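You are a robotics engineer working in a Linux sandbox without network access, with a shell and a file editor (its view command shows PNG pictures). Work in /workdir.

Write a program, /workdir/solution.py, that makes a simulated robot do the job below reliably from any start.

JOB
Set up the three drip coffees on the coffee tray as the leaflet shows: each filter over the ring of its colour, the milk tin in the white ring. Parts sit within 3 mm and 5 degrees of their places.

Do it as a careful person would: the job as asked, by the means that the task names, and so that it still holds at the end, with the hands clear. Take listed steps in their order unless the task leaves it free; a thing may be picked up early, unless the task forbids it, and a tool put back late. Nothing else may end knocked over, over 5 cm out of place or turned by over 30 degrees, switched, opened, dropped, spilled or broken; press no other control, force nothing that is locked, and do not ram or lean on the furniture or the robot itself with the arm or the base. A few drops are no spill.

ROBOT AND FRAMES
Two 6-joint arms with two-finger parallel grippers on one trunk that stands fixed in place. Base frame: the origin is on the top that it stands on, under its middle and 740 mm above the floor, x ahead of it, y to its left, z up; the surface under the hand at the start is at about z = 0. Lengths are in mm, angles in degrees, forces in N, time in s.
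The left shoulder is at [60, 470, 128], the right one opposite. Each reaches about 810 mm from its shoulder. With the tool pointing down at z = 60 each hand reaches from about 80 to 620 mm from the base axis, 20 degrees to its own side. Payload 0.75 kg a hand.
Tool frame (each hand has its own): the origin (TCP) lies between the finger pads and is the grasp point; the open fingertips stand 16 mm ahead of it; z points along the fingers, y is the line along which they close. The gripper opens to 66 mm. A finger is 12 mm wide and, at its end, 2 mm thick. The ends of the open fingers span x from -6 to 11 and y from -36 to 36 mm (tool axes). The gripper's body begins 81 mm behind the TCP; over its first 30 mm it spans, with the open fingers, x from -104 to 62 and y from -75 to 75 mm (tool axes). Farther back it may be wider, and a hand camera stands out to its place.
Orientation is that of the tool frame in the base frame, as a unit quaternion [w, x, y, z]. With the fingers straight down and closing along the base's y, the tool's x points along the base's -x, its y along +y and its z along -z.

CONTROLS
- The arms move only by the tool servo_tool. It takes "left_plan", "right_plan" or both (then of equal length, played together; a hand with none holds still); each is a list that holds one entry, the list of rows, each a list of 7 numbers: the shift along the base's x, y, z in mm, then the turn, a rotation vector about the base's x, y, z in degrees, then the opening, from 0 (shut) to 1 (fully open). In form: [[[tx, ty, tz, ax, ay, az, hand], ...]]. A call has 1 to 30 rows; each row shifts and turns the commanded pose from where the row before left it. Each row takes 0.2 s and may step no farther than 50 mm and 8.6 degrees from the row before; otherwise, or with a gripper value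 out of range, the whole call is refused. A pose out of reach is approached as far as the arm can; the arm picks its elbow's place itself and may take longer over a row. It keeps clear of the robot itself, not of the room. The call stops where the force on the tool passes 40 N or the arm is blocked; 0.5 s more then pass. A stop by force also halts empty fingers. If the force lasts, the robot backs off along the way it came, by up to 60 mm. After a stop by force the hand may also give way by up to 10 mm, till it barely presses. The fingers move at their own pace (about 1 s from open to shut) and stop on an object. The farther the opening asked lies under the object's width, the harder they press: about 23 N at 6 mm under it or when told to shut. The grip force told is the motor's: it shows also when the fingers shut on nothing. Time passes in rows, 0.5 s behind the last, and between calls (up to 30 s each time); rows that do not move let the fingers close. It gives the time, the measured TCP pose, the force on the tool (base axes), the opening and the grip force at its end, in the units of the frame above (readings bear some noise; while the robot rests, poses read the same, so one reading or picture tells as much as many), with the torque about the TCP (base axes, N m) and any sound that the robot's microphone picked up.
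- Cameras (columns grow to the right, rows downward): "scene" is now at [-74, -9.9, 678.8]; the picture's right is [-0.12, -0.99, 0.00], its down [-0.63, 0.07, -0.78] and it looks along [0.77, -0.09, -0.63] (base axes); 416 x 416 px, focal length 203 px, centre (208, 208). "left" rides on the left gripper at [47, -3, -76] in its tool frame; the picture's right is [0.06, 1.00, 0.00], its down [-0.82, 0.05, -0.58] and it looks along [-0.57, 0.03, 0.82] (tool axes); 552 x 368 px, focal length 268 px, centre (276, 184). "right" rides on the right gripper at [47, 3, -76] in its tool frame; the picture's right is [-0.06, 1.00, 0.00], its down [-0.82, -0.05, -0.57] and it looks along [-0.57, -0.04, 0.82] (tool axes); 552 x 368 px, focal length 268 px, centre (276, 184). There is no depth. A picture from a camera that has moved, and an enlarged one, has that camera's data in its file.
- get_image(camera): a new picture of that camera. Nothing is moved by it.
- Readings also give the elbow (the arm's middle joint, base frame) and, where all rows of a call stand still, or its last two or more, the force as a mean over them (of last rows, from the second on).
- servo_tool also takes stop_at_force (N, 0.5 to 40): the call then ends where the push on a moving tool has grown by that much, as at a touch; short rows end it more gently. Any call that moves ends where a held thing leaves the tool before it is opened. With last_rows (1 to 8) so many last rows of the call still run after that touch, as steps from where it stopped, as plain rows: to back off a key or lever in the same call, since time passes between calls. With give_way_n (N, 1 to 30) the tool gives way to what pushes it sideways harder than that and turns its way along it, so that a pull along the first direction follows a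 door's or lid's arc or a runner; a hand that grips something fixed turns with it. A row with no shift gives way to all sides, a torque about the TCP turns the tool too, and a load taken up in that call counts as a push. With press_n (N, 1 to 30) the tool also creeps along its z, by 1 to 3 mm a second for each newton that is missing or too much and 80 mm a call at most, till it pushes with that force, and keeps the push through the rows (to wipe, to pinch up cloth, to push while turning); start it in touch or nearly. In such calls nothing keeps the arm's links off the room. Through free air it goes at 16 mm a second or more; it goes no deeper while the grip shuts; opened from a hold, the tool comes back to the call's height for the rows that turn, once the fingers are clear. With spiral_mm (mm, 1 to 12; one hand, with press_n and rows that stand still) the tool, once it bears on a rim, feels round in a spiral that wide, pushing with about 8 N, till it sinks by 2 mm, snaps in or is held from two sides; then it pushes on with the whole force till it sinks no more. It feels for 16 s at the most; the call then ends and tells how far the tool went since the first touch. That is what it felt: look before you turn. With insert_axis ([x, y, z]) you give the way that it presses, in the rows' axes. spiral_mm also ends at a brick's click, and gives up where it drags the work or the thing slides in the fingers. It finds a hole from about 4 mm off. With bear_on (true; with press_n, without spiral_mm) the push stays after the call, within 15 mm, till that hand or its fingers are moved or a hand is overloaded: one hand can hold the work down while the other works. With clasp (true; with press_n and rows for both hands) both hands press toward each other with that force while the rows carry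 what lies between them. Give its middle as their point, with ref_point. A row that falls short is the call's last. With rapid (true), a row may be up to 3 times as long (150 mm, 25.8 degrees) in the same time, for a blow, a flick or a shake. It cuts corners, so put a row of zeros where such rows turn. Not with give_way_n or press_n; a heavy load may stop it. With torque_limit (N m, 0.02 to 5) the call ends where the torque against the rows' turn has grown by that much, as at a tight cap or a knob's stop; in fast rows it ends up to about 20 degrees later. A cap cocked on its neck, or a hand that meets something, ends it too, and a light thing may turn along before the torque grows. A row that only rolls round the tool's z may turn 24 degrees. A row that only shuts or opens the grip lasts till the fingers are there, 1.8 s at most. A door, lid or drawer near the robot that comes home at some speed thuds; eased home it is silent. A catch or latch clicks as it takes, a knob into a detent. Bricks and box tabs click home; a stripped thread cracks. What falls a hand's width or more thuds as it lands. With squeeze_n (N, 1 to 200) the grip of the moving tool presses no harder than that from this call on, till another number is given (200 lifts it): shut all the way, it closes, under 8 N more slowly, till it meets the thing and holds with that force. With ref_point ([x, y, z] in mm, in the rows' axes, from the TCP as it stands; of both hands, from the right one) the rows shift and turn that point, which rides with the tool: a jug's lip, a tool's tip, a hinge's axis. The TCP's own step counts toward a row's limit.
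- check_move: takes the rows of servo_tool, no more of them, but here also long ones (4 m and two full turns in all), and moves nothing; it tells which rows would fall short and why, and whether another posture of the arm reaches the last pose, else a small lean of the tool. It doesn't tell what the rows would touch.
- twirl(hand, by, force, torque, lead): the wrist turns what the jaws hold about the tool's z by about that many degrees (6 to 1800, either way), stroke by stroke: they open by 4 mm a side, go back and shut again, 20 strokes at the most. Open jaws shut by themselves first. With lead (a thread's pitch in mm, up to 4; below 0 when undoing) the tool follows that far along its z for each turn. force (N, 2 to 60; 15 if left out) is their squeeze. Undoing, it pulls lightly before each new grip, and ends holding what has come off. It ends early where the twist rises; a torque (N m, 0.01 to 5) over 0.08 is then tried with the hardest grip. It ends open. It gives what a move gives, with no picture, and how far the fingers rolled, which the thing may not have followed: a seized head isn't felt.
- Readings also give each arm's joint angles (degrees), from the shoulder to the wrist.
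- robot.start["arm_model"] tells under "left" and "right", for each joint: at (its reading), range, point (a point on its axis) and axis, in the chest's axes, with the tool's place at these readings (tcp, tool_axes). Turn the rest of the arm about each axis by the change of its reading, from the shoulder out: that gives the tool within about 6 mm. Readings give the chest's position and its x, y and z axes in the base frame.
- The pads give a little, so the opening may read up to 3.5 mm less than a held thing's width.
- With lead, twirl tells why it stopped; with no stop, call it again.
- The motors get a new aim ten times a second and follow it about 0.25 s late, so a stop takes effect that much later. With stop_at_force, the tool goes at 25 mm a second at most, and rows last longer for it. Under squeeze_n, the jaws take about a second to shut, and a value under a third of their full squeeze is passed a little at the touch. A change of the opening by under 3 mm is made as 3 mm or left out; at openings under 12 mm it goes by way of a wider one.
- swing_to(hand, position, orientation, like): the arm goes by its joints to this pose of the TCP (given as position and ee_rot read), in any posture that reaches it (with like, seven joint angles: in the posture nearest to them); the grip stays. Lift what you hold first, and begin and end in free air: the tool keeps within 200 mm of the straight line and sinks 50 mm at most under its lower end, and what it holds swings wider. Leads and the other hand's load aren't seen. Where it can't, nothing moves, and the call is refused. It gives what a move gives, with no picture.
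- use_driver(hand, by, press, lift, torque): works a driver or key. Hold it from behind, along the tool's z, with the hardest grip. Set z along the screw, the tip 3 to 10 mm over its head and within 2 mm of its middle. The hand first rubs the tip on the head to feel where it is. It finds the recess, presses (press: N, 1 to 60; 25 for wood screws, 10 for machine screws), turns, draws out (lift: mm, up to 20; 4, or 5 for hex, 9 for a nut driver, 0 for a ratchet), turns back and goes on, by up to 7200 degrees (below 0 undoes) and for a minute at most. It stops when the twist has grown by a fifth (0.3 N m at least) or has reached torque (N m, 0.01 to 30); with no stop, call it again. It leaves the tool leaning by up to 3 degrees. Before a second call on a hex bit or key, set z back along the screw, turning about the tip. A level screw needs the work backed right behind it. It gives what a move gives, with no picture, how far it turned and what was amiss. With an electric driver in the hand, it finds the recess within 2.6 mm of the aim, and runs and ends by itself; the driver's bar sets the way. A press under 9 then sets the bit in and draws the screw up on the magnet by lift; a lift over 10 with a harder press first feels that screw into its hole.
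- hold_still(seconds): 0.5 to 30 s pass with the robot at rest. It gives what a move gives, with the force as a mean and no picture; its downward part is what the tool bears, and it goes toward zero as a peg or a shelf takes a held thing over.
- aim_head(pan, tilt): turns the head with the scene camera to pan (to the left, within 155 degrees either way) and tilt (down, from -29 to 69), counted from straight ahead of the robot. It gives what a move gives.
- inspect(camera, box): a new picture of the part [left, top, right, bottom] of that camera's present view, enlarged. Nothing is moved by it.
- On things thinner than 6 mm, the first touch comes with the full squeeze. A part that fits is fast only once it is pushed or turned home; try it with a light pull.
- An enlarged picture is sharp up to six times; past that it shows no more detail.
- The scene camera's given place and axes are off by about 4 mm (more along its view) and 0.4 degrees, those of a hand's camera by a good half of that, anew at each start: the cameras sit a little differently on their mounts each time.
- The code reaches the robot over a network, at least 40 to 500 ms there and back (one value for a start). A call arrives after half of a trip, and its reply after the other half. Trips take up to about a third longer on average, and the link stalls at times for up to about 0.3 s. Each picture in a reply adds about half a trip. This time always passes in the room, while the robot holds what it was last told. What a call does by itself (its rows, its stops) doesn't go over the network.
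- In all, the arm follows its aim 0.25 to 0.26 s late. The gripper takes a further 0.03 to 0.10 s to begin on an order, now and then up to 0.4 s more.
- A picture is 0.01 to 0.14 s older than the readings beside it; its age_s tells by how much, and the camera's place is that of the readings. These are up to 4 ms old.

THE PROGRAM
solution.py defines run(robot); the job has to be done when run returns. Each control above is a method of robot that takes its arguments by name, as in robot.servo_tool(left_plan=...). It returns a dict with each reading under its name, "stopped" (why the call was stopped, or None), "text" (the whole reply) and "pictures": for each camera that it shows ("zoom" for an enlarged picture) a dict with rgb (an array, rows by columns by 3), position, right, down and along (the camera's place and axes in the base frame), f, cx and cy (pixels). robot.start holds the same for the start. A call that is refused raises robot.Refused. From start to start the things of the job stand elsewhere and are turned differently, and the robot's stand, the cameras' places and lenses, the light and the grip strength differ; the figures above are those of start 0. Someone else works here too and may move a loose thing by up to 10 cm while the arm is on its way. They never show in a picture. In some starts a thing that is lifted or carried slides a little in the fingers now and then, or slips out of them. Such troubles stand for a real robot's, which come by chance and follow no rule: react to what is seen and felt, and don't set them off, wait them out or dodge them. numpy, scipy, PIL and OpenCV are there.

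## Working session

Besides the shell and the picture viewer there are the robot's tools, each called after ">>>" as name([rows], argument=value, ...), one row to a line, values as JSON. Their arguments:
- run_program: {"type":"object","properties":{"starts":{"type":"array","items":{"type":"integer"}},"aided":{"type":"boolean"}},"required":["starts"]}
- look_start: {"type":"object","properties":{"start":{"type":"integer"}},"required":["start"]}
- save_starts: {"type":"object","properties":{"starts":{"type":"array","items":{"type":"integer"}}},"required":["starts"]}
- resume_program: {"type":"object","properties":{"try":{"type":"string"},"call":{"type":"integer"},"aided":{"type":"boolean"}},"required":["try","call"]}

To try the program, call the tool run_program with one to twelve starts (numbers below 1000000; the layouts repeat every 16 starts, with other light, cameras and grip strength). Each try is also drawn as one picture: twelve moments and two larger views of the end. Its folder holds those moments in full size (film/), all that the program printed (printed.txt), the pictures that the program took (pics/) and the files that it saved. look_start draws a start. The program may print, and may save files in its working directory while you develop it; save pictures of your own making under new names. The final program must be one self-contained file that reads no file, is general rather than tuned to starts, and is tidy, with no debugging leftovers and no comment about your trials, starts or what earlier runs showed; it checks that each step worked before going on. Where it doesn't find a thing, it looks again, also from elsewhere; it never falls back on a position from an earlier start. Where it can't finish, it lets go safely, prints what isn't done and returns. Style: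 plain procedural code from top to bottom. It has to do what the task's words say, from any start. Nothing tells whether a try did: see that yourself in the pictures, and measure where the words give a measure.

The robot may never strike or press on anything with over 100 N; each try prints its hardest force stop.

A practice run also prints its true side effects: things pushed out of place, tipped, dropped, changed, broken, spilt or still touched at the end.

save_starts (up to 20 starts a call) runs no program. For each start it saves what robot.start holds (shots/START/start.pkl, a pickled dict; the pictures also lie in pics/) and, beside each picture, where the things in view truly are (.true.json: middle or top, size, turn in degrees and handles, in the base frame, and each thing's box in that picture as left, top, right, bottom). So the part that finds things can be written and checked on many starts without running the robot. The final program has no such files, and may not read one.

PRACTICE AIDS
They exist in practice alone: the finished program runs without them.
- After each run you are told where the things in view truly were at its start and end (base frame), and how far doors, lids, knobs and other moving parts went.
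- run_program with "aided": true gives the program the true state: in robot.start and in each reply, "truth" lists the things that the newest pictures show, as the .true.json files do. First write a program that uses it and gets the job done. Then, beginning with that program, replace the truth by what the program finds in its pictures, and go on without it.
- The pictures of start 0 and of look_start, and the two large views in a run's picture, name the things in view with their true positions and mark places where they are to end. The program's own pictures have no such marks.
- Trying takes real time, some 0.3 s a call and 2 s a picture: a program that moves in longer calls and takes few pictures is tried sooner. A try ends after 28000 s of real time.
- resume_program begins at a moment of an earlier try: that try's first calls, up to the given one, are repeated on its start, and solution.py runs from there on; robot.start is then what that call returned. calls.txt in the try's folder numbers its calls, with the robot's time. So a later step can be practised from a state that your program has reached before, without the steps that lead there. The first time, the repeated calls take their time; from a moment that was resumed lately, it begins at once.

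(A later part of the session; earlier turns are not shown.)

```bash
cd /workdir; cat src/a_head.py src/b_shapes.py src/c_vision.py
```

```text
"""Sets up three drip coffees on the coffee tray, in the order of the leaflet.

Every part is a turned shape of known profile. Its outline is fitted to the edges in
the head camera's enlarged pictures and in the hand cameras' pictures. The same fits
tell where a hand truly is and how a part sits in the fingers.
Lengths are in mm; angles are in radians unless a name or a comment says degrees.
"""
import itertools

import cv2
import numpy as np
from scipy.spatial import ConvexHull
from scipy.spatial.transform import Rotation

UP = np.array([0.0, 0.0, 1.0])
DEG = np.pi / 180

# ---------------------------------------------------------------- the parts

# Profiles as (radius, height). "solid" is the cut through the material, "rims" are the
# circles that show as edges, and "walls" are the faces that show as side outlines.
SHAPES = {
    "glass": {
        "solid": [(0, 0), (24.8, 0), (29, 80), (26, 80), (21.8, 10), (0, 10)],
        "rims": [(29, 80), (26, 80), (24.7, 1.5), (21.8, 10)],
        "walls": [(24.8, 1.5, 28.9, 80)]},
    "tin": {
        "solid": [(0, 0), (25, 0), (25, 52), (0, 52)],
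        "rims": [(24.8, 51.7), (24.8, 48), (24.8, 41), (24.8, 11), (24.8, 4)],
        "walls": [(24.7, 2, 24.7, 50)]},
    "plate": {
        "solid": [(0, 0), (23.3, 0), (23.3, 6.5), (40, 6.5), (40, 8), (28, 8.5), (28, 17),
                  (25.3, 17), (25.3, 8.5), (0, 8.5)],
        "rims": [(40, 7.9), (27.9, 16.9), (25.3, 16.8), (28, 8.7)],
        "walls": []},
    "chamber": {
        "solid": [(0, 0), (23.4, 0), (23.4, 11), (28.4, 16), (28.4, 62), (26, 62), (26, 22),
                  (0, 22)],
        "rims": [(28.5, 62), (26.1, 62), (28.3, 15.8), (23.4, 1.7)],
        "walls": [(28.3, 16, 28.3, 62)]},
    "disc": {
        "solid": [(0, 0), (24, 0), (24, 3), (3, 3), (3, 16), (6.4, 16), (6.4, 32), (0, 32)],
        "rims": [(24.1, 3), (5.6, 32), (6.4, 16.3)],
        "walls": [(6.4, 16, 6.4, 31), (2.9, 3, 2.9, 16)]},
    "lid": {
        "solid": [(0, 0), (24.3, 0), (24.3, 6), (29.8, 6), (29.8, 7.5), (20, 12), (7.5, 14.5),
                  (7.5, 29), (0, 29)],
        "rims": [(29.7, 7.4), (7.2, 28.6), (7.6, 14.6)],
        "walls": [(7.5, 15, 7.5, 28)]},
    "handle": {
        "solid": [(0, 28), (5.3, 28), (5.3, 40), (0, 40)],
        "rims": [(4.8, 39.5)],
        "walls": [(5.3, 29, 5.3, 39)]},
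    "ring": {
        "solid": [(26.2, 0), (31.2, 0), (31.2, 12), (26.2, 12)],
        "rims": [(31.2, 12), (26.1, 10.9), (31.1, 0.1), (26.2, 0)],
        "walls": []},
}
HANDLE_HEIGHT = 50.0
GRID = 4


def solid_map(profile):
    """The profile as a bitmap over (height, radius), a little shrunk."""
    bitmap = np.zeros((100 * GRID, 100 * GRID), np.uint8)
    cv2.fillPoly(bitmap, [np.int32(np.array(profile) * GRID + [0, 4 * GRID])], 1)
    return cv2.erode(bitmap, np.ones((5, 5), np.uint8)) > 0


SOLIDS = {kind: solid_map(shape["solid"]) for kind, shape in SHAPES.items()}
HEIGHT = {kind: max(z for _, z in shape["solid"]) for kind, shape in SHAPES.items()}
RADIUS = {kind: max(r for r, _ in shape["solid"]) for kind, shape in SHAPES.items()}


def turn(vector):
    return Rotation.from_rotvec(vector).as_matrix()


def turn_of(matrix):
    return Rotation.from_matrix(matrix).as_rotvec()


def about_z(angle):
    c, s = np.cos(angle), np.sin(angle)
    return np.array([[c, -s, 0], [s, c, 0], [0, 0, 1.0]])


def about_y(angle):
    c, s = np.cos(angle), np.sin(angle)
    return np.array([[c, 0, s], [0, 1.0, 0], [-s, 0, c]])


def unit(vectors):
    return vectors / np.maximum(np.linalg.norm(vectors, axis=-1, keepdims=True), 1e-9)


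def new_part(kind, colour, position, rotation=None):
    """A part's place "p" is the middle of its underside, and "R" holds its axes."""
    return {"kind": kind, "colour": colour, "p": np.array(position, float),
            "R": np.eye(3) if rotation is None else np.array(rotation, float)}


def pieces_of(part):
    """The turned shapes that make up a part, each as (kind, origin, axes)."""
    pieces = [(part["kind"], part["p"], part["R"])] if part["kind"] in SHAPES else []
    if part["kind"] == "chamber" and part.get("handles"):
        hub = part["p"] + HANDLE_HEIGHT * part["R"][:, 2]
        pieces += [("handle", hub, part["R"] @ about_y(side * np.pi / 2)) for side in (1, -1)]
    return pieces


def outline(part, eye, spacing):
    """Points and tangents of all the edges of a part, as seen from the eye."""
    points, tangents = [], []
    for start, end in part.get("lines", []):
        count = max(2, int(np.linalg.norm(end - start) / spacing))
        line = start + np.outer((np.arange(count) + 0.5) / count, end - start)
        points.append(line @ part["R"].T + part["p"])
        tangents.append(np.tile(part["R"] @ unit(end - start), (count, 1)))
    for kind, origin, axes in pieces_of(part):
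        ex, ey, ez = (eye - origin) @ axes
        own_points, own_tangents = [], []
        for r, z in SHAPES[kind]["rims"]:
            a = np.linspace(0, 2 * np.pi, max(8, int(2 * np.pi * r / spacing)), endpoint=False)
            own_points.append(np.c_[r * np.cos(a), r * np.sin(a), np.full(len(a), z)])
            own_tangents.append(np.c_[-np.sin(a), np.cos(a), np.zeros(len(a))])
        for r0, z0, r1, z1 in SHAPES[kind]["walls"]:
            cosine = (r0 + (r1 - r0) / (z1 - z0) * (ez - z0)) / max(np.hypot(ex, ey), 1e-6)
            if abs(cosine) > 0.9:
                continue
            count = max(2, int((z1 - z0) / spacing))
            for side in (1, -1):
                a = np.arctan2(ey, ex) + side * np.arccos(cosine)
                foot = np.array([r0 * np.cos(a), r0 * np.sin(a), z0])
                run = np.array([r1 * np.cos(a), r1 * np.sin(a), z1]) - foot
                own_points.append(foot + np.outer((np.arange(count) + 0.5) / count, run))
                own_tangents.append(np.tile(unit(run), (count, 1)))
        points.append(np.vstack(own_points) @ axes.T + origin)
        tangents.append(np.vstack(own_tangents) @ axes.T)
    return np.vstack(points), np.vstack(tangents)


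def hidden_by_parts(points, eye, parts):
    """Which of the points an opaque part hides from the eye."""
    hidden = np.zeros(len(points), bool)
    rays = unit(eye - points)
    for part in parts:
        if part["kind"] == "glass":
            continue
        for kind, origin, axes in pieces_of(part):
            size = np.hypot(RADIUS[kind], HEIGHT[kind] / 2)
            to_middle = origin + axes[:, 2] * HEIGHT[kind] / 2 - points
            along = np.sum(to_middle * rays, 1)
            half = np.sqrt(np.maximum(size ** 2 - np.sum(to_middle ** 2, 1) + along ** 2, 0))
            near = np.flatnonzero((half > 0) & (along + half > 1) & ~hidden)
            if not len(near):
                continue
            first = np.maximum(along - half, 0.5)[near, None]
            steps = first + np.linspace(0, 1, 90) * ((along + half)[near, None] - first)
            local = (((points[near] - origin) @ axes)[:, None]
                     + steps[..., None] * (rays[near] @ axes)[:, None])
            column = np.minimum(np.hypot(local[..., 0], local[..., 1]), 99) * GRID
            row = np.clip(local[..., 2] + 4, 0, 99) * GRID
            hidden[near] = SOLIDS[kind][row.astype(int), column.astype(int)].any(1)
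    return hidden


# ---------------------------------------------------------------- pictures and edge fits

def view_of(picture):
    """A picture made ready for edge searches. The columns of "R" are the camera's axes."""
    left, _, right = np.linalg.svd(np.array([picture[k] for k in ("right", "down", "along")]).T)
    rgb = picture["rgb"]
    tones = cv2.GaussianBlur(rgb.astype(np.float32), (0, 0), 0.6)
    return {"rgb": rgb, "tones": tones, "p": np.array(picture["position"], float),
            "R": left @ right, "f": picture["f"], "blocks": [],
            "centre": np.array([picture["cx"], picture["cy"]]) - 0.5}


def project(view, points):
    local = (np.asarray(points, float) - view["p"]) @ view["R"]
    return view["centre"] + view["f"] * local[..., :2] / np.maximum(local[..., 2:], 1.0)


def inside(view, pixels, margin):
    height, width = view["rgb"].shape[:2]
    return ((pixels >= margin).all(-1) & (pixels[..., 0] < width - 1 - margin)
            & (pixels[..., 1] < height - 1 - margin))


def hidden_by_blocks(points, eye, blocks):
    """Which points lie behind one of the convex blocks, each given by its faces' planes."""
    hidden = np.zeros(len(points), bool)
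    for planes in blocks:
        start = points @ planes[:, :3].T + planes[:, 3]
        change = (planes[:, :3] @ eye + planes[:, 3]) - start
        crossing = -start / np.where(np.abs(change) < 1e-9, 1e-9, change)
        enter = np.where(change < 0, crossing, 0).max(1)
        leave = np.where(change >= 0, crossing, 1).min(1)
        hidden |= np.maximum(enter, 0) < np.minimum(leave, 1)
    return hidden


def visible_outline(view, part, parts, spacing=None):
    """The part's edge points that this view can show, with their tangents."""
    if spacing is None:
        spacing = np.clip(4 * np.linalg.norm(part["p"] - view["p"]) / view["f"], 1.5, 6)
    points, tangents = outline(part, view["p"], spacing)
    keep = inside(view, project(view, points), 3) & ((points - view["p"]) @ view["R"][:, 2] > 20)
    points, tangents = points[keep], tangents[keep]
    keep = ~hidden_by_blocks(points, view["p"], view["blocks"])
    points, tangents = points[keep], tangents[keep]
    others = [other for other in parts if other is not part]
    keep = ~hidden_by_parts(points, view["p"], [part] + others)
    return points[keep], tangents[keep]


def pixels_and_normals(view, points, tangents):
    pixels = project(view, points)
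    along = unit(project(view, points + 0.1 * tangents) - pixels)
    return pixels, np.stack([-along[..., 1], along[..., 0]], -1)


def nearest_edges(view, pixels, normals, reach):
    """For each pixel, the offset along its normal to the likeliest edge, and its strength."""
    count = int(2 * np.ceil(reach)) + 3
    offsets = np.arange(-count, count + 1) * 0.5
    tones = 0
    for shift in (-1.5, 0, 1.5):
        line = (pixels + shift * normals[:, ::-1] * [1, -1])[:, None] \
            + offsets[:, None] * normals[:, None]
        tones = tones + cv2.remap(view["tones"], np.float32(line), None, cv2.INTER_LINEAR,
                                  borderMode=cv2.BORDER_REPLICATE) / 3
    slope = np.linalg.norm(tones[:, 2:] - tones[:, :-2], axis=2)
    slope *= 100 / (tones.mean((1, 2))[:, None] + 60)
    before, here, after = slope[:, :-2], slope[:, 1:-1], slope[:, 2:]
    offsets = offsets[2:-2]
    merit = np.where((here > before) & (here >= after), here / (here + 8), 0)
    merit = merit * np.exp(-(offsets / reach) ** 2)
    best = np.arange(len(pixels)), merit.argmax(1)
    bend = np.minimum(before[best] - 2 * here[best] + after[best], -1e-6)
    offset = offsets[best[1]] + np.clip(0.25 * (before[best] - after[best]) / bend, -0.3, 0.3)
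    return offset, np.where(merit[best] > 0, here[best] ** 2 / (here[best] ** 2 + 12), 0)


def shift_body(body, twist, pivot):
    """Shifts a part or a view by twist[:3] and turns it about the pivot by twist[3:]."""
    rotation = turn(twist[3:])
    body["p"] = pivot + rotation @ (body["p"] - pivot) + twist[:3]
    body["R"] = rotation @ body["R"]


def cross_matrix(v):
    return np.array([[0, -v[2], v[1]], [v[2], 0, -v[0]], [-v[1], v[0], 0]])


def loose(bodies, shift, degrees, pivot):
    """One unknown of a fit: bodies that move as one, and how far they may be off."""
    spread = np.r_[np.broadcast_to(shift, 3), np.broadcast_to(degrees, 3) * DEG]
    return {"bodies": bodies, "pivot": np.array(pivot, float), "twist": np.zeros(6),
            "prior": np.diag(1 / spread ** 2)}


def fit(sightings, unknowns, parts, reaches=(5, 3, 2, 1.5, 1.5)):
    """Moves the unknowns until the outlines of the (view, part) sightings lie on edges.

    Returns, for each sighting, the share of its outline that found an edge and the
    number of its points. Each unknown gets "evidence", what the edges tell about it.
    """
    size = 6 * len(unknowns)
    local = []
    for round_number, reach in enumerate(reaches):
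        if round_number in (0, 2):
            local = [visible_outline(view, part, parts) for view, part in sightings]
            local = [((points - part["p"]) @ part["R"], tangents @ part["R"])
                     for (points, tangents), (_, part) in zip(local, sightings)]
        rows, misses, weights, support = [np.zeros((0, size))], [[]], [[]], []
        for (view, part), (points, tangents) in zip(sightings, local):
            if len(points) < 4:
                support.append((0.0, 0))
                continue
            points, tangents = points @ part["R"].T + part["p"], tangents @ part["R"].T
            pixels, normals = pixels_and_normals(view, points, tangents)
            miss, strength = nearest_edges(view, pixels, normals, reach)
            support.append((np.mean(strength * (np.abs(miss) < 1.0)), len(points)))
            depth = (points - view["p"]) @ view["R"][:, 2]
            outward = np.sum(normals * (pixels - view["centre"]), 1)
            slope = np.c_[view["f"] * normals, -outward] @ view["R"].T / depth[:, None]
            row = np.zeros((len(points), size))
            for k, unknown in enumerate(unknowns):
                sign = (any(body is part for body in unknown["bodies"])
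                        - any(body is view for body in unknown["bodies"]))
                if sign:
                    arm = points - unknown["pivot"] - unknown["twist"][:3]
                    row[:, 6 * k:6 * k + 6] = sign * np.c_[slope, np.cross(arm, slope)]
            rows.append(row)
            misses.append(miss)
            weights.append(strength)
        rows, misses, weights = np.vstack(rows), np.hstack(misses), np.hstack(weights)
        prior = np.zeros((size, size))
        for k, unknown in enumerate(unknowns):
            prior[6 * k:6 * k + 6, 6 * k:6 * k + 6] = unknown["prior"]
        so_far = np.hstack([unknown["twist"] for unknown in unknowns])
        step = np.zeros(size)
        for _ in range(4):
            weight = weights / (1 + ((misses - rows @ step) / (0.4 * reach)) ** 2) ** 2
            evidence = rows.T @ (rows * weight[:, None])
            step = np.linalg.solve(evidence + prior, rows.T @ (weight * misses) - prior @ so_far)
        for k, unknown in enumerate(unknowns):
            own = slice(6 * k, 6 * k + 6)
            for body in unknown["bodies"]:
                shift_body(body, step[own], unknown["pivot"] + unknown["twist"][:3])
            unknown["twist"] = unknown["twist"] + step[own]
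            spread = np.linalg.inv(evidence + prior)[own, own]
            unknown["spread"] = spread
    return support


def edge_maps(view, blur):
    """For eight directions, how clearly an edge with that normal lies at each pixel."""
    key = ("maps", blur)
    if key not in view:
        tones = 100 * np.log(view["tones"] + 60)
        gx, gy = cv2.Sobel(tones, cv2.CV_32F, 1, 0) / 8, cv2.Sobel(tones, cv2.CV_32F, 0, 1) / 8
        xx, xy, yy = (gx * gx).sum(2), (gx * gy).sum(2), (gy * gy).sum(2)
        maps = []
        for angle in np.arange(8) * np.pi / 8:
            c, s = np.float32(np.cos(angle)), np.float32(np.sin(angle))
            power = np.maximum(c * c * xx + 2 * c * s * xy + s * s * yy, 0)
            clear = cv2.GaussianBlur(power / (xx + yy + 8) * (power / (xx + yy + 1e-3)) ** 2,
                                     (0, 0), blur)
            maps.append(clear - 0.7 * cv2.blur(clear, (21, 21)))
        view[key] = np.pad(np.array(maps), ((0, 0), (1, 1), (1, 1)))
    return view[key]


def edge_score(view, pixels, normals, blur):
    """The mean edge clarity over the last axis of an array of pixels."""
    maps = edge_maps(view, blur)
    direction = np.rint(np.arctan2(normals[..., 1], normals[..., 0]) * 8 / np.pi).astype(int) % 8
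    column = np.clip(pixels[..., 0] + 1.5, 0, maps.shape[2] - 1).astype(int)
    row = np.clip(pixels[..., 1] + 1.5, 0, maps.shape[1] - 1).astype(int)
    return maps[direction, row, column].mean(-1)


def best_twist(view, points, tangents, twists, pivot, blur=1.0):
    """Of many small motions of an outline, the one that lays it best on the edges."""
    pick = slice(None, None, len(points) // 250 + 1)
    points, tangents = points[pick], tangents[pick]
    _, normals = pixels_and_normals(view, points, tangents)
    scores = []
    for chunk in np.array_split(twists, len(twists) // 2000 + 1):
        moved = (points - pivot) @ turn(chunk[:, 3:]).transpose(0, 2, 1) + pivot
        scores.append(edge_score(view, project(view, moved + chunk[:, None, :3]), normals, blur))
    scores = np.hstack(scores)
    return twists[scores.argmax()], scores.max()


def twist_grid(*axes):
    """All sums of steps along the given (twist of one step, steps to either side) axes."""
    counts = np.array(list(itertools.product(*[range(-n, n + 1) for _, n in axes])))
    return counts @ np.array([step for step, _ in axes], float)
```

```bash
cd /workdir; cat src/d_arm.py src/f_plan.py
```

```text
# ---------------------------------------------------------------- the arm's geometry

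HANDS = ("left", "right")
SHOULDER = {"left": np.array([60.0, 470, 128]), "right": np.array([60.0, -470, 128])}
UPPER_ARM, FOREARM, WRIST = 305.9, 300.0, 199.8
ELBOW_OFFSET = 11.31 * DEG
LOWEST = np.array([-170, -95, 13, -120, 14, -160]) * DEG
HIGHEST = np.array([170, 66, 165, 120, 120, 160]) * DEG
FULL_OPENING = 66.0
HOME = {"left": np.array([300.0, 430, 300]), "right": np.array([300.0, -470, 300])}


def pointing(azimuth, lean):
    """The tool's axes with the fingers leaning from straight down toward the azimuth."""
    return about_z(azimuth) @ about_y(np.pi - lean)


def forward(hand, q):
    """The tool's position and axes, and each joint's axis and a point on it."""
    heading = about_z(q[0])
    elbow = SHOULDER[hand] + heading @ about_y(q[1] + ELBOW_OFFSET)[:, 2] * UPPER_ARM
    forearm = heading @ about_y(q[1] + q[2])
    wrist = elbow + forearm[:, 2] * FOREARM
    rolled = forearm @ about_z(q[3])
    axes = rolled @ about_y(q[4]) @ about_z(q[5])
    joint_axes = np.array([UP, heading[:, 1], heading[:, 1], forearm[:, 2], rolled[:, 1], axes[:, 2]])
    joint_points = np.array([SHOULDER[hand], SHOULDER[hand], elbow, wrist, wrist, wrist])
    return wrist + axes[:, 2] * WRIST, axes, joint_axes, joint_points


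def inverse(hand, position, axes):
    """The joint angles for a pose of the tool, and the reach that is left over."""
    wrist = position - WRIST * axes[:, 2] - SHOULDER[hand]
    heading, out = np.arctan2(wrist[1], wrist[0]), np.hypot(wrist[0], wrist[1])
    span = np.hypot(out, wrist[2])
    cosine = (span ** 2 - UPPER_ARM ** 2 - FOREARM ** 2) / (2 * UPPER_ARM * FOREARM)
    bend = np.arccos(np.clip(cosine, -1, 1))
    raised = np.arctan2(out, wrist[2]) - np.arctan2(FOREARM * np.sin(bend),
                                                    UPPER_ARM + FOREARM * np.cos(bend))
    m = (about_z(heading) @ about_y(raised + bend)).T @ axes
    q = [heading, raised - ELBOW_OFFSET, bend + ELBOW_OFFSET, np.arctan2(m[1, 2], m[0, 2]),
         np.arccos(np.clip(m[2, 2], -1, 1)), np.arctan2(m[2, 1], -m[2, 0])]
    return np.array(q), UPPER_ARM + FOREARM - span


def reach_left(hand, pose):
    """How much farther the arm could stretch at this pose; below zero if it can't take it."""
    q, left_over = inverse(hand, *pose)
    return left_over if (q > LOWEST).all() and (q < HIGHEST).all() else min(left_over, -1)


def gravity_torques(hand, q):
    """What the arm's weight asks of each joint, in N m."""
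    _, axes, joint_axes, points = forward(hand, q)
    masses = [((points[1] + points[2]) / 2, 0.8), ((points[2] + points[3]) / 2, 0.75),
              (points[3] + 70 * axes[:, 2], 0.8)]
    return np.array([sum(mass * np.cross(UP, middle - points[joint]) @ joint_axes[joint]
                         for middle, mass in masses[first:]) * 9.81e-3
                     for joint, first in enumerate((0, 0, 1, 2, 2, 2))])


def slab(*levels):
    """The corners of a convex block from levels (z, x from, x to, y from, y to)."""
    return np.array([[x, y, z] for z, x0, x1, y0, y1 in levels
                     for x in (x0, x1) for y in (y0, y1)], float)


def planes_of(corners):
    return np.unique(np.round(ConvexHull(corners).equations, 5), axis=0)


def skin_of(corners, spacing):
    """Points on the side faces and the two ends of a slab."""
    levels = corners.reshape(-1, 2, 2, 3)
    points = []
    for upper, lower in zip(levels, levels[1:]):
        count = int(np.abs(upper - lower).max() / spacing) + 2
        for share in np.linspace(0, 1, count):
            low, high = (upper + share * (lower - upper))[[0, 1], [0, 1]]
            xs, ys = (np.linspace(low[k], high[k], int((high - low)[k] / spacing) + 2) for k in (0, 1))
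            points += [[x, y, low[2]] for x in xs for y in ys
                       if share in (0, 1) or x in xs[[0, -1]] or y in ys[[0, -1]]]
    return np.array(points)


# The gripper in its tool frame. The finger is given with its pad at y = 0.
FINGER = slab((16.5, -3, 7.5, 0, 2.5), (-15, -14, 19, 0, 14), (-46, -26, 30, 0, 22),
              (-70, -20, 24, 0, 22))
GRIPPER = [slab((-68, -22, 22, -77, 77), (-95, -22, 22, -77, 77)),
           slab((-92, -46, 22, -22, 22), (-215, -46, 32, -32, 32)),
           slab((-85, -128, -45, -28, 28), (-132, -128, -45, -28, 28)),
           slab((-70, 20, 62, -14, 14), (-93, 20, 62, -14, 14))]
FINGER_PLANES = planes_of(FINGER)
GRIPPER_PLANES = [planes_of(corners) for corners in GRIPPER]
FINGER_SKIN = np.vstack([skin_of(FINGER[:8], 6), skin_of(FINGER[4:], 16)])
GRIPPER_SKIN = np.vstack([skin_of(corners, 20) for corners in GRIPPER])
PAD = np.array([[x, 0, 16.5 - depth] for depth in np.arange(0, 20, 0.5)
                for x in np.linspace(-3 - depth / 3, 7.5 + depth / 3, int(21 + depth * 4 / 3))])
# The edges of the open fingers that the hand's camera sees against the background.
FINGER_LINES = np.array([[[7.1, -33, 16.7], [-2.7, -33, 16.3]], [[-3.4, -33, 7.6], [-11.6, -33, -40.5]],
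                         [[8.4, -40.3, 10.2], [19.5, -37, -21.9]], [[7.1, 33, 16.7], [-2.8, 33, 16.4]],
                         [[-3.4, 33, 7.6], [-11.6, 33, -40.5]], [[8.3, 40.6, 10.5], [17.4, 38.7, -16.6]]])


def placed_planes(planes, position, axes, margin=0):
    normals = planes[:, :3] @ axes.T
    return np.c_[normals, planes[:, 3] - normals @ position - margin]


def gripper_blocks(pose, opening, margin, with_body):
    """The gripper as convex blocks in the base frame, to tell what it hides."""
    finger = FINGER_PLANES - np.outer(FINGER_PLANES[:, 1] * opening / 2, [0, 0, 0, 1])
    blocks = [finger, finger * [1, -1, 1, 1]] + (GRIPPER_PLANES if with_body else [])
    return [placed_planes(planes, *pose, margin) for planes in blocks]


# ---------------------------------------------------------------- planning

# For each kind: how low the fingertips go on it, the top and the width of what they
# pinch, and how far the fingers open to take it and to let it go.
GRIPS = {"glass": (65, 80, 57.5, 66, 66), "tin": (35, 52, 50, 66, 62),
         "plate": (10, 17, 56, 66, 66), "chamber": (47, 62, 57, 66, 66),
         "disc": (23.5, 32, 12.8, 34, 18), "lid": (18, 29, 15, 36, 28)}
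# For each kind: what it sits in, its height over that part's underside, and how deep it dips in.
SEATS = {"tin": ("ring", 0, 12), "glass": ("ring", 0, 12), "plate": ("glass", 73.5, 6.5),
         "chamber": ("plate", 8.5, 8.5), "disc": ("chamber", 22, 40), "lid": ("chamber", 56, 6)}
STEPS = [("tin", "glass"), ("plate",), ("chamber",), ("disc",), ("lid",)]
LEANS = np.array([0, 8, 14, 19, 24, 28, 32, 36, 40, 44, 48, 52, 56, 60, 64, 68]) * DEG
SWERVES = np.arange(-96, 97, 12) * DEG
BACK_OFF, LIFT, HOVER = 50.0, 16.0, 10.0
SPARE_REACH = 10.0


def distance_map(profile):
    """The distance from a part over (height + 100, radius), at two cells a millimetre."""
    free = np.ones((560, 280), np.uint8)
    cv2.fillPoly(free, [np.int32(np.rint(np.array(profile) * 2 + [0, 200]))], 0)
    return cv2.distanceTransform(free, cv2.DIST_L2, cv2.DIST_MASK_PRECISE) / 2


DISTANCES = {kind: distance_map(shape["solid"]) for kind, shape in SHAPES.items()}


def clearance(points, margins, parts, blocks=()):
    """For each row of points, the least distance to the parts and blocks, less the margins."""
    gaps = np.full(points.shape[:2], 100.0)
    for planes in blocks:
        gaps = np.minimum(gaps, (points @ planes[:, :3].T + planes[:, 3]).max(-1))
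    for part in parts:
        near = np.sum((points - middle_of(part)) ** 2, -1) < 125 ** 2
        for kind, origin, axes in pieces_of(part) if near.any() else []:
            local = (points[near] - origin) @ axes
            row = np.clip(2 * local[:, 2] + 200.5, 0, 559).astype(int)
            column = np.minimum(2 * np.hypot(local[:, 0], local[:, 1]) + 0.5, 279).astype(int)
            gaps[near] = np.minimum(gaps[near], DISTANCES[kind][row, column])
    return (gaps - margins).min(1)


def ground_of(world):
    """The table, the mat and the tray, as blocks."""
    mat = slab(*[(z, MAT_FROM[0], MAT_TO[0], MAT_FROM[1], MAT_TO[1]) for z in (0, -50)])
    tray = slab(*[(z, -TRAY_HALF, TRAY_HALF, -TRAY_HALF, TRAY_HALF) for z in (0, -50)])
    return [np.array([[0, 0, 1.0, 0]])] + [
        placed_planes(planes_of(corners), world[name]["p"], world[name]["R"])
        for name, corners in (("mat", mat), ("tray", tray))]


def skin_of_part(part):
    """Points all over a part, in its own frame."""
    around = np.linspace(0, 2 * np.pi, 16, endpoint=False)
    points = []
    for kind, origin, axes in pieces_of(dict(part, p=np.zeros(3), R=np.eye(3))):
        profile = np.array(SHAPES[kind]["solid"], float)
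        for r, z in np.vstack([profile, (profile[1:] + profile[:-1]) / 2]):
            points.append(np.c_[r * np.cos(around), r * np.sin(around), np.full(16, z)] @ axes.T + origin)
    return np.vstack(points)


def robot_points(hand, poses, opening, load=None):
    """Points on the arm and its load at each pose, and the room that each point needs."""
    finger = FINGER_SKIN + [0, opening / 2, 0]
    finger_margin = 1 + np.clip(-10 - FINGER_SKIN[:, 2], 0, 50) / 10
    tool = np.vstack([finger, finger * [1, -1, 1], GRIPPER_SKIN] + ([] if load is None else [load]))
    margins = np.r_[finger_margin, finger_margin, np.full(len(GRIPPER_SKIN), 7.0),
                    np.zeros(0 if load is None else len(load)), np.full(8, 52.0), np.full(8, 42.0)]
    shares = np.linspace(0.125, 1, 8)[:, None]
    points = []
    for position, axes in poses:
        shoulder, elbow, wrist = forward(hand, inverse(hand, position, axes)[0])[3][1:4]
        points.append(np.vstack([tool @ axes.T + position, shoulder + shares * (elbow - shoulder),
                                 elbow + shares * (wrist - elbow)]))
    return np.array(points), margins


def heading_of(hand, position):
    return np.arctan2(position[1] - SHOULDER[hand][1], position[0] - SHOULDER[hand][0])


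def yaw_of(axes):
    return np.arctan2(axes[1, 0], axes[0, 0])


def aligning(start, end):
    """The least turn that takes one direction to another."""
    hinge = np.cross(start, end)
    return turn(unit(hinge) * np.arctan2(np.linalg.norm(hinge), start @ end))


def shifted(pose, shift):
    return pose[0] + shift, pose[1]


def backed_off(pose, distance):
    return shifted(pose, -distance * pose[1][:, 2])


def gripping(part, lean, azimuth):
    """The tool's pose that pinches the part in the middle of the pads."""
    low, top = GRIPS[part["kind"]][:2]
    pad = PAD @ pointing(0, lean).T
    height = low - pad[:, 2].min()
    ahead = pad[pad[:, 2] + height < top, 0].mean()
    frame = aligning(UP, part["R"][:, 2]) @ about_z(azimuth)
    return part["p"] + frame @ [-ahead, 0, height], frame @ pointing(0, lean)


def hold_of(pose, part):
    """The part's place and axes in the tool's frame."""
    return (part["p"] - pose[0]) @ pose[1], pose[1].T @ part["R"]


def pose_cost(hand, pose, rise, opening, touching, others, world):
    """How awkward it is to work at this pose, from above and from behind; None if it can't be."""
    poses = [pose, shifted(pose, rise * UP), backed_off(pose, BACK_OFF / 2), backed_off(pose, BACK_OFF)]
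    reach = min(reach_left(hand, poses[k]) for k in (1, 0, 3))
    if reach < SPARE_REACH:
        return None
    points, margins = robot_points(hand, poses, opening)
    if clearance(points[:1], margins, touching, world["ground"])[0] < 0:
        return None
    room = clearance(points, margins, others, [world["leaflet"]]).min()
    if room < 2:
        return None
    return max(0, 14 - room) ** 2 / 15 + max(0, 28 - reach) ** 2 / 60


def setting_down(goal, lean, azimuth):
    """The goal as it is set down: on the mat a steep hold leaves a flat part tipped."""
    tipped = max(0, lean - 48 * DEG) if goal.get("seat") is None else 0
    if tipped and HEIGHT[goal["kind"]] > 40:
        return goal
    hinge = about_z(azimuth)[:, 1]
    return dict(goal, p=goal["p"] + UP * FOOT * np.sin(tipped), R=turn(hinge * tipped) @ goal["R"])


def moves_for(world, part, goal, others, hands=HANDS):
    """The ways for one hand to take the part to the goal, from the easiest on."""
    kind, seat = part["kind"], goal.get("seat")
    _, _, _, wide, release = GRIPS[kind]
    rise = HOVER + (SEATS[kind][2] if seat is not None else 0)
    near_goal = [other for other in others if other is not seat]
    costs, guesses, ready = {}, [], []
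    for hand in hands:
        farthest = max(np.linalg.norm((body["p"] - SHOULDER[hand])[:2]) for body in (part, goal))
        first, second = heading_of(hand, part["p"]), heading_of(hand, goal["p"])
        for lean, swerve in itertools.product(LEANS, SWERVES):
            if farthest > 600 + 215 * np.sin(lean + np.arccos(min(1, part["R"][2, 2]))):
                continue
            if kind == "chamber":
                turned = first + swerve + yaw_of(goal["R"]) - yaw_of(part["R"]) - second
                last_swerves = [(turned + np.pi / 2) % np.pi - np.pi / 2]
            else:
                last_swerves = SWERVES[3:-3]
            for last in last_swerves:
                effort = 14 * lean ** 2 + 2.5 * swerve ** 2 + 6 * last ** 2
                guesses.append((effort, hand, lean, first + swerve, second + last))
    for effort, hand, lean, take, put in sorted(guesses) + [(np.inf,) + (None,) * 4]:
        ready.sort(key=lambda move: move["cost"])
        while ready and ready[0]["cost"] <= effort:
            yield ready.pop(0)
        if hand is None:
            break
        if ("put", hand, lean, put) not in costs:
            landed = setting_down(goal, lean, put)
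            costs["put", hand, lean, put] = pose_cost(
                hand, gripping(landed, lean, put), rise, release,
                [landed] + [seat] * (seat is not None), near_goal, world)
        if costs["put", hand, lean, put] is None:
            continue
        if ("take", hand, lean, take) not in costs:
            under = [other for other in others if other is part.get("seat")]
            costs["take", hand, lean, take] = pose_cost(
                hand, gripping(part, lean, take), LIFT, wide, [part] + under,
                [other for other in others if other is not part.get("seat")], world)
        if costs["take", hand, lean, take] is not None:
            cost = effort + costs["put", hand, lean, put] + costs["take", hand, lean, take]
            ready.append({"cost": cost, "hand": hand, "lean": lean, "take": take, "put": put,
                          "part": part, "goal": setting_down(goal, lean, put), "rise": rise})


def poses_between(hand, start, end, shares):
    """Poses on the straight way; the tool turns the way that the wrist can follow."""
    first, last = heading_of(hand, start[0]), heading_of(hand, end[0])
    relative = about_z(-first) @ start[1]
    twist = turn_of(about_z(-last) @ end[1] @ relative.T)
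    return [(start[0] + share * (end[0] - start[0]),
             about_z(first + share * (last - first)) @ turn(share * twist) @ relative)
            for share in shares]


def distance_between(start, end):
    """The way from pose to pose, with a degree of turn counted as four millimetres."""
    return max(np.linalg.norm(end[0] - start[0]),
               4 * np.linalg.norm(turn_of(end[1] @ start[1].T)) / DEG)


def raised(hand, pose, height, drawn_in):
    """The pose lifted to a height, and drawn in as far as it must be to stay in reach."""
    inward = -about_z(heading_of(hand, pose[0]))[:, 0]
    pose = shifted(pose, max(0, height - pose[0][2]) * UP + drawn_in * inward)
    for _ in range(12):
        missing = SPARE_REACH - inverse(hand, *pose)[1]
        if missing <= 0:
            break
        pose = shifted(pose, (missing + 2) * inward)
    return pose


def route(world, hand, start, end, opening, obstacles, load=None):
    """The corners of a low way from pose to pose that keeps clear of things, or None."""
    blocks = world["ground"] + [world["leaflet"]]
    ends = clearance(*robot_points(hand, [start, end], opening, load), obstacles, blocks)
    for wanted, drawn_in, height in itertools.product((14, 7), (0, 60), range(30, 330, 20)):
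        if height < min(start[0][2], end[0][2]) - 20:
            continue
        corners = [start, raised(hand, start, height, drawn_in), raised(hand, end, height, drawn_in), end]
        poses = [pose for a, b in zip(corners, corners[1:]) for pose in poses_between(
            hand, a, b, np.linspace(0, 1, int(distance_between(a, b) / 14) + 2)[1:])]
        if min(reach_left(hand, pose) for pose in poses) < min(4, reach_left(hand, start)):
            continue
        places = np.array([pose[0] for pose in poses])
        needed = np.minimum(ends[0] - 1 + 0.25 * np.linalg.norm(places - start[0], axis=1),
                            ends[1] - 1 + 0.25 * np.linalg.norm(places - end[0], axis=1))
        room = clearance(*robot_points(hand, poses, opening, load), obstacles, blocks)
        if (room >= np.minimum(needed, wanted)).all():
            return corners[1:]
    return None


def load_of(part, hold):
    return skin_of_part(part) @ hold[1].T + hold[0]


def can_carry(world, move, others):
    """Whether there is a way from the lifted part to the place over its goal."""
    taking = gripping(move["part"], move["lean"], move["take"])
    putting = gripping(move["goal"], move["lean"], move["put"])
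    load = load_of(move["part"], hold_of(taking, move["part"]))
    return route(world, move["hand"], shifted(taking, LIFT * UP), shifted(putting, move["rise"] * UP),
                 GRIPS[move["part"]["kind"]][2], others, load) is not None


def best_move(world, part, goal, others, hands=HANDS):
    for move in itertools.islice(moves_for(world, part, goal, others, hands), 0, 24, 3):
        if can_carry(world, move, others):
            return move
    return None


def placed_part(world, kind, ring):
    """The part of this kind that is set up over the ring, or the ring itself."""
    if kind == "ring":
        return world["rings"][ring]
    return next((part for part in world["parts"]
                 if part["kind"] == kind and part.get("ring") == ring), None)


def rings_for(kind):
    return ("white",) if kind == "tin" else COLOURS


def goal_of(world, kind, ring):
    """Where a part of this kind belongs over the ring, by what stands there so far."""
    below, height, _ = SEATS[kind]
    seat = placed_part(world, below, ring) or goal_of(world, below, ring)
    inward = (world["rings"][ring]["p"] - seat["p"]) * [1, 1, 0]
    place = seat["p"] + height * UP + unit(inward) * min(0.5, np.linalg.norm(inward))
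    goal = new_part(kind, None, place, world["tray"]["R"] @ about_z(np.pi / 2))
    return dict(goal, seat=seat, ring=ring, handles=True)


def open_goals(world, kinds):
    return [goal_of(world, kind, ring) for kind in kinds for ring in rings_for(kind)
            if placed_part(world, kind, ring) is None]


def standing(world, but=None):
    return [part for part in world["parts"] + list(world["rings"].values()) if part is not but]


def foreseen(world, part, goal):
    """What will stand around when the part's turn comes, at the most."""
    step = next(k for k, kinds in enumerate(STEPS) if part["kind"] in kinds)
    earlier = sum(STEPS[:step], ())
    staying = [other for other in standing(world, part)
               if other["kind"] not in earlier or other.get("ring")]
    coming = [other for other in open_goals(world, earlier + STEPS[step])
              if other["ring"] != goal["ring"] or other["kind"] not in (goal["kind"], goal["seat"]["kind"])]
    return staying + coming


def foreseen_cost(world, part, goal):
    move = next(moves_for(world, part, goal, foreseen(world, part, goal)), None)
    return np.inf if move is None else move["cost"]


def pairings(world, kind):
    """The loose parts of a kind, each with its goal and the cost of taking it straight there."""
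    parts = [part for part in world["parts"] if part["kind"] == kind and not part.get("ring")]
    goals = open_goals(world, [kind])
    costs = {(i, j): foreseen_cost(world, part, goal) for i, part in enumerate(parts)
             for j, goal in enumerate(goals) if part["colour"] in (None, goal["ring"])}
    orders = [list(enumerate(order)) for order in itertools.permutations(range(len(goals)), len(parts))]
    best = min((order for order in orders if all(pair in costs for pair in order)), default=[],
               key=lambda order: sum(min(costs[i, j], 60) + 0.002 * np.linalg.norm(
                   parts[i]["p"] - goals[j]["p"]) for i, j in order))
    return [(parts[i], goals[j], costs[i, j]) for i, j in sorted(best, key=lambda pair: pair[1])]


def free_spots(world, part):
    """Level places on the mat with room around them, each with the room that it has."""
    size = 40 if part["kind"] == "chamber" else RADIUS[part["kind"]]
    mat, tray = world["mat"], world["tray"]
    spots = []
    for x, y in itertools.product(np.arange(MAT_FROM[0] + FOOT + 8, MAT_TO[0] - FOOT - 8, 20),
                                  np.arange(MAT_FROM[1] + FOOT + 8, MAT_TO[1] - FOOT - 8, 20)):
        spot = mat["p"] + mat["R"] @ [x, y, 0]
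        off_tray = np.maximum(np.abs((spot - tray["p"]) @ tray["R"])[:2] - TRAY_HALF, 0)
        room = min([np.linalg.norm(off_tray)] + [
            np.linalg.norm((spot - middle_of(other))[:2]) - RADIUS[other["kind"]]
            for other in world["parts"] if other is not part]) - size
        if room > 8:
            spots.append((spot, room))
    return spots


def stretch(hand, place):
    """A rough cost of working that far from the shoulder."""
    return (max(0, np.linalg.norm((place - SHOULDER[hand])[:2]) - 540) / 60) ** 2


def staging_move(world, part, goal):
    """A move to a spot on the mat from which the part can later be taken to its goal."""
    first = min(HANDS, key=lambda hand: stretch(hand, part["p"]))
    guesses = [(stretch(first, spot) + 2 * stretch(second, spot) + 4 * stretch(second, goal["p"])
                + max(0, 35 - room) / 6 + np.linalg.norm(spot - part["p"]) / 250, second, tuple(spot))
               for spot, room in free_spots(world, part) for second in HANDS]
    later, others, found = foreseen(world, part, goal), standing(world, part), []
    for _, second, spot in sorted(guesses)[:40]:
        swing = heading_of(second, spot) - heading_of(second, goal["p"])
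        stop = dict(part, p=np.array(spot), R=about_z(swing) @ goal["R"], seat=None, ring=None)
        onward = next(moves_for(world, stop, goal, later, [second]), None)
        move = onward and best_move(world, part, stop, others)
        if move:
            found.append(dict(move, cost=move["cost"] + 1.5 * onward["cost"]))
            if len(found) == 4:
                break
    return min(found, key=lambda move: move["cost"], default=None)


def next_move(world):
    """The next move: the next part in the leaflet's order, or fetching one that lies badly."""
    kinds = next(kinds for kinds in STEPS if open_goals(world, kinds))
    pairs = [pair for step in STEPS for kind in step for pair in pairings(world, kind)]
    for part, goal, cost in pairs:
        if cost == np.inf and (move := staging_move(world, part, goal)):
            return move
    for part, goal, _ in pairs:
        if part["kind"] in kinds and (move := best_move(world, part, goal, standing(world, part))):
            return move
    for part, goal, _ in pairs:
        if part["kind"] in kinds and (move := staging_move(world, part, goal)):
            return move
    return None
```

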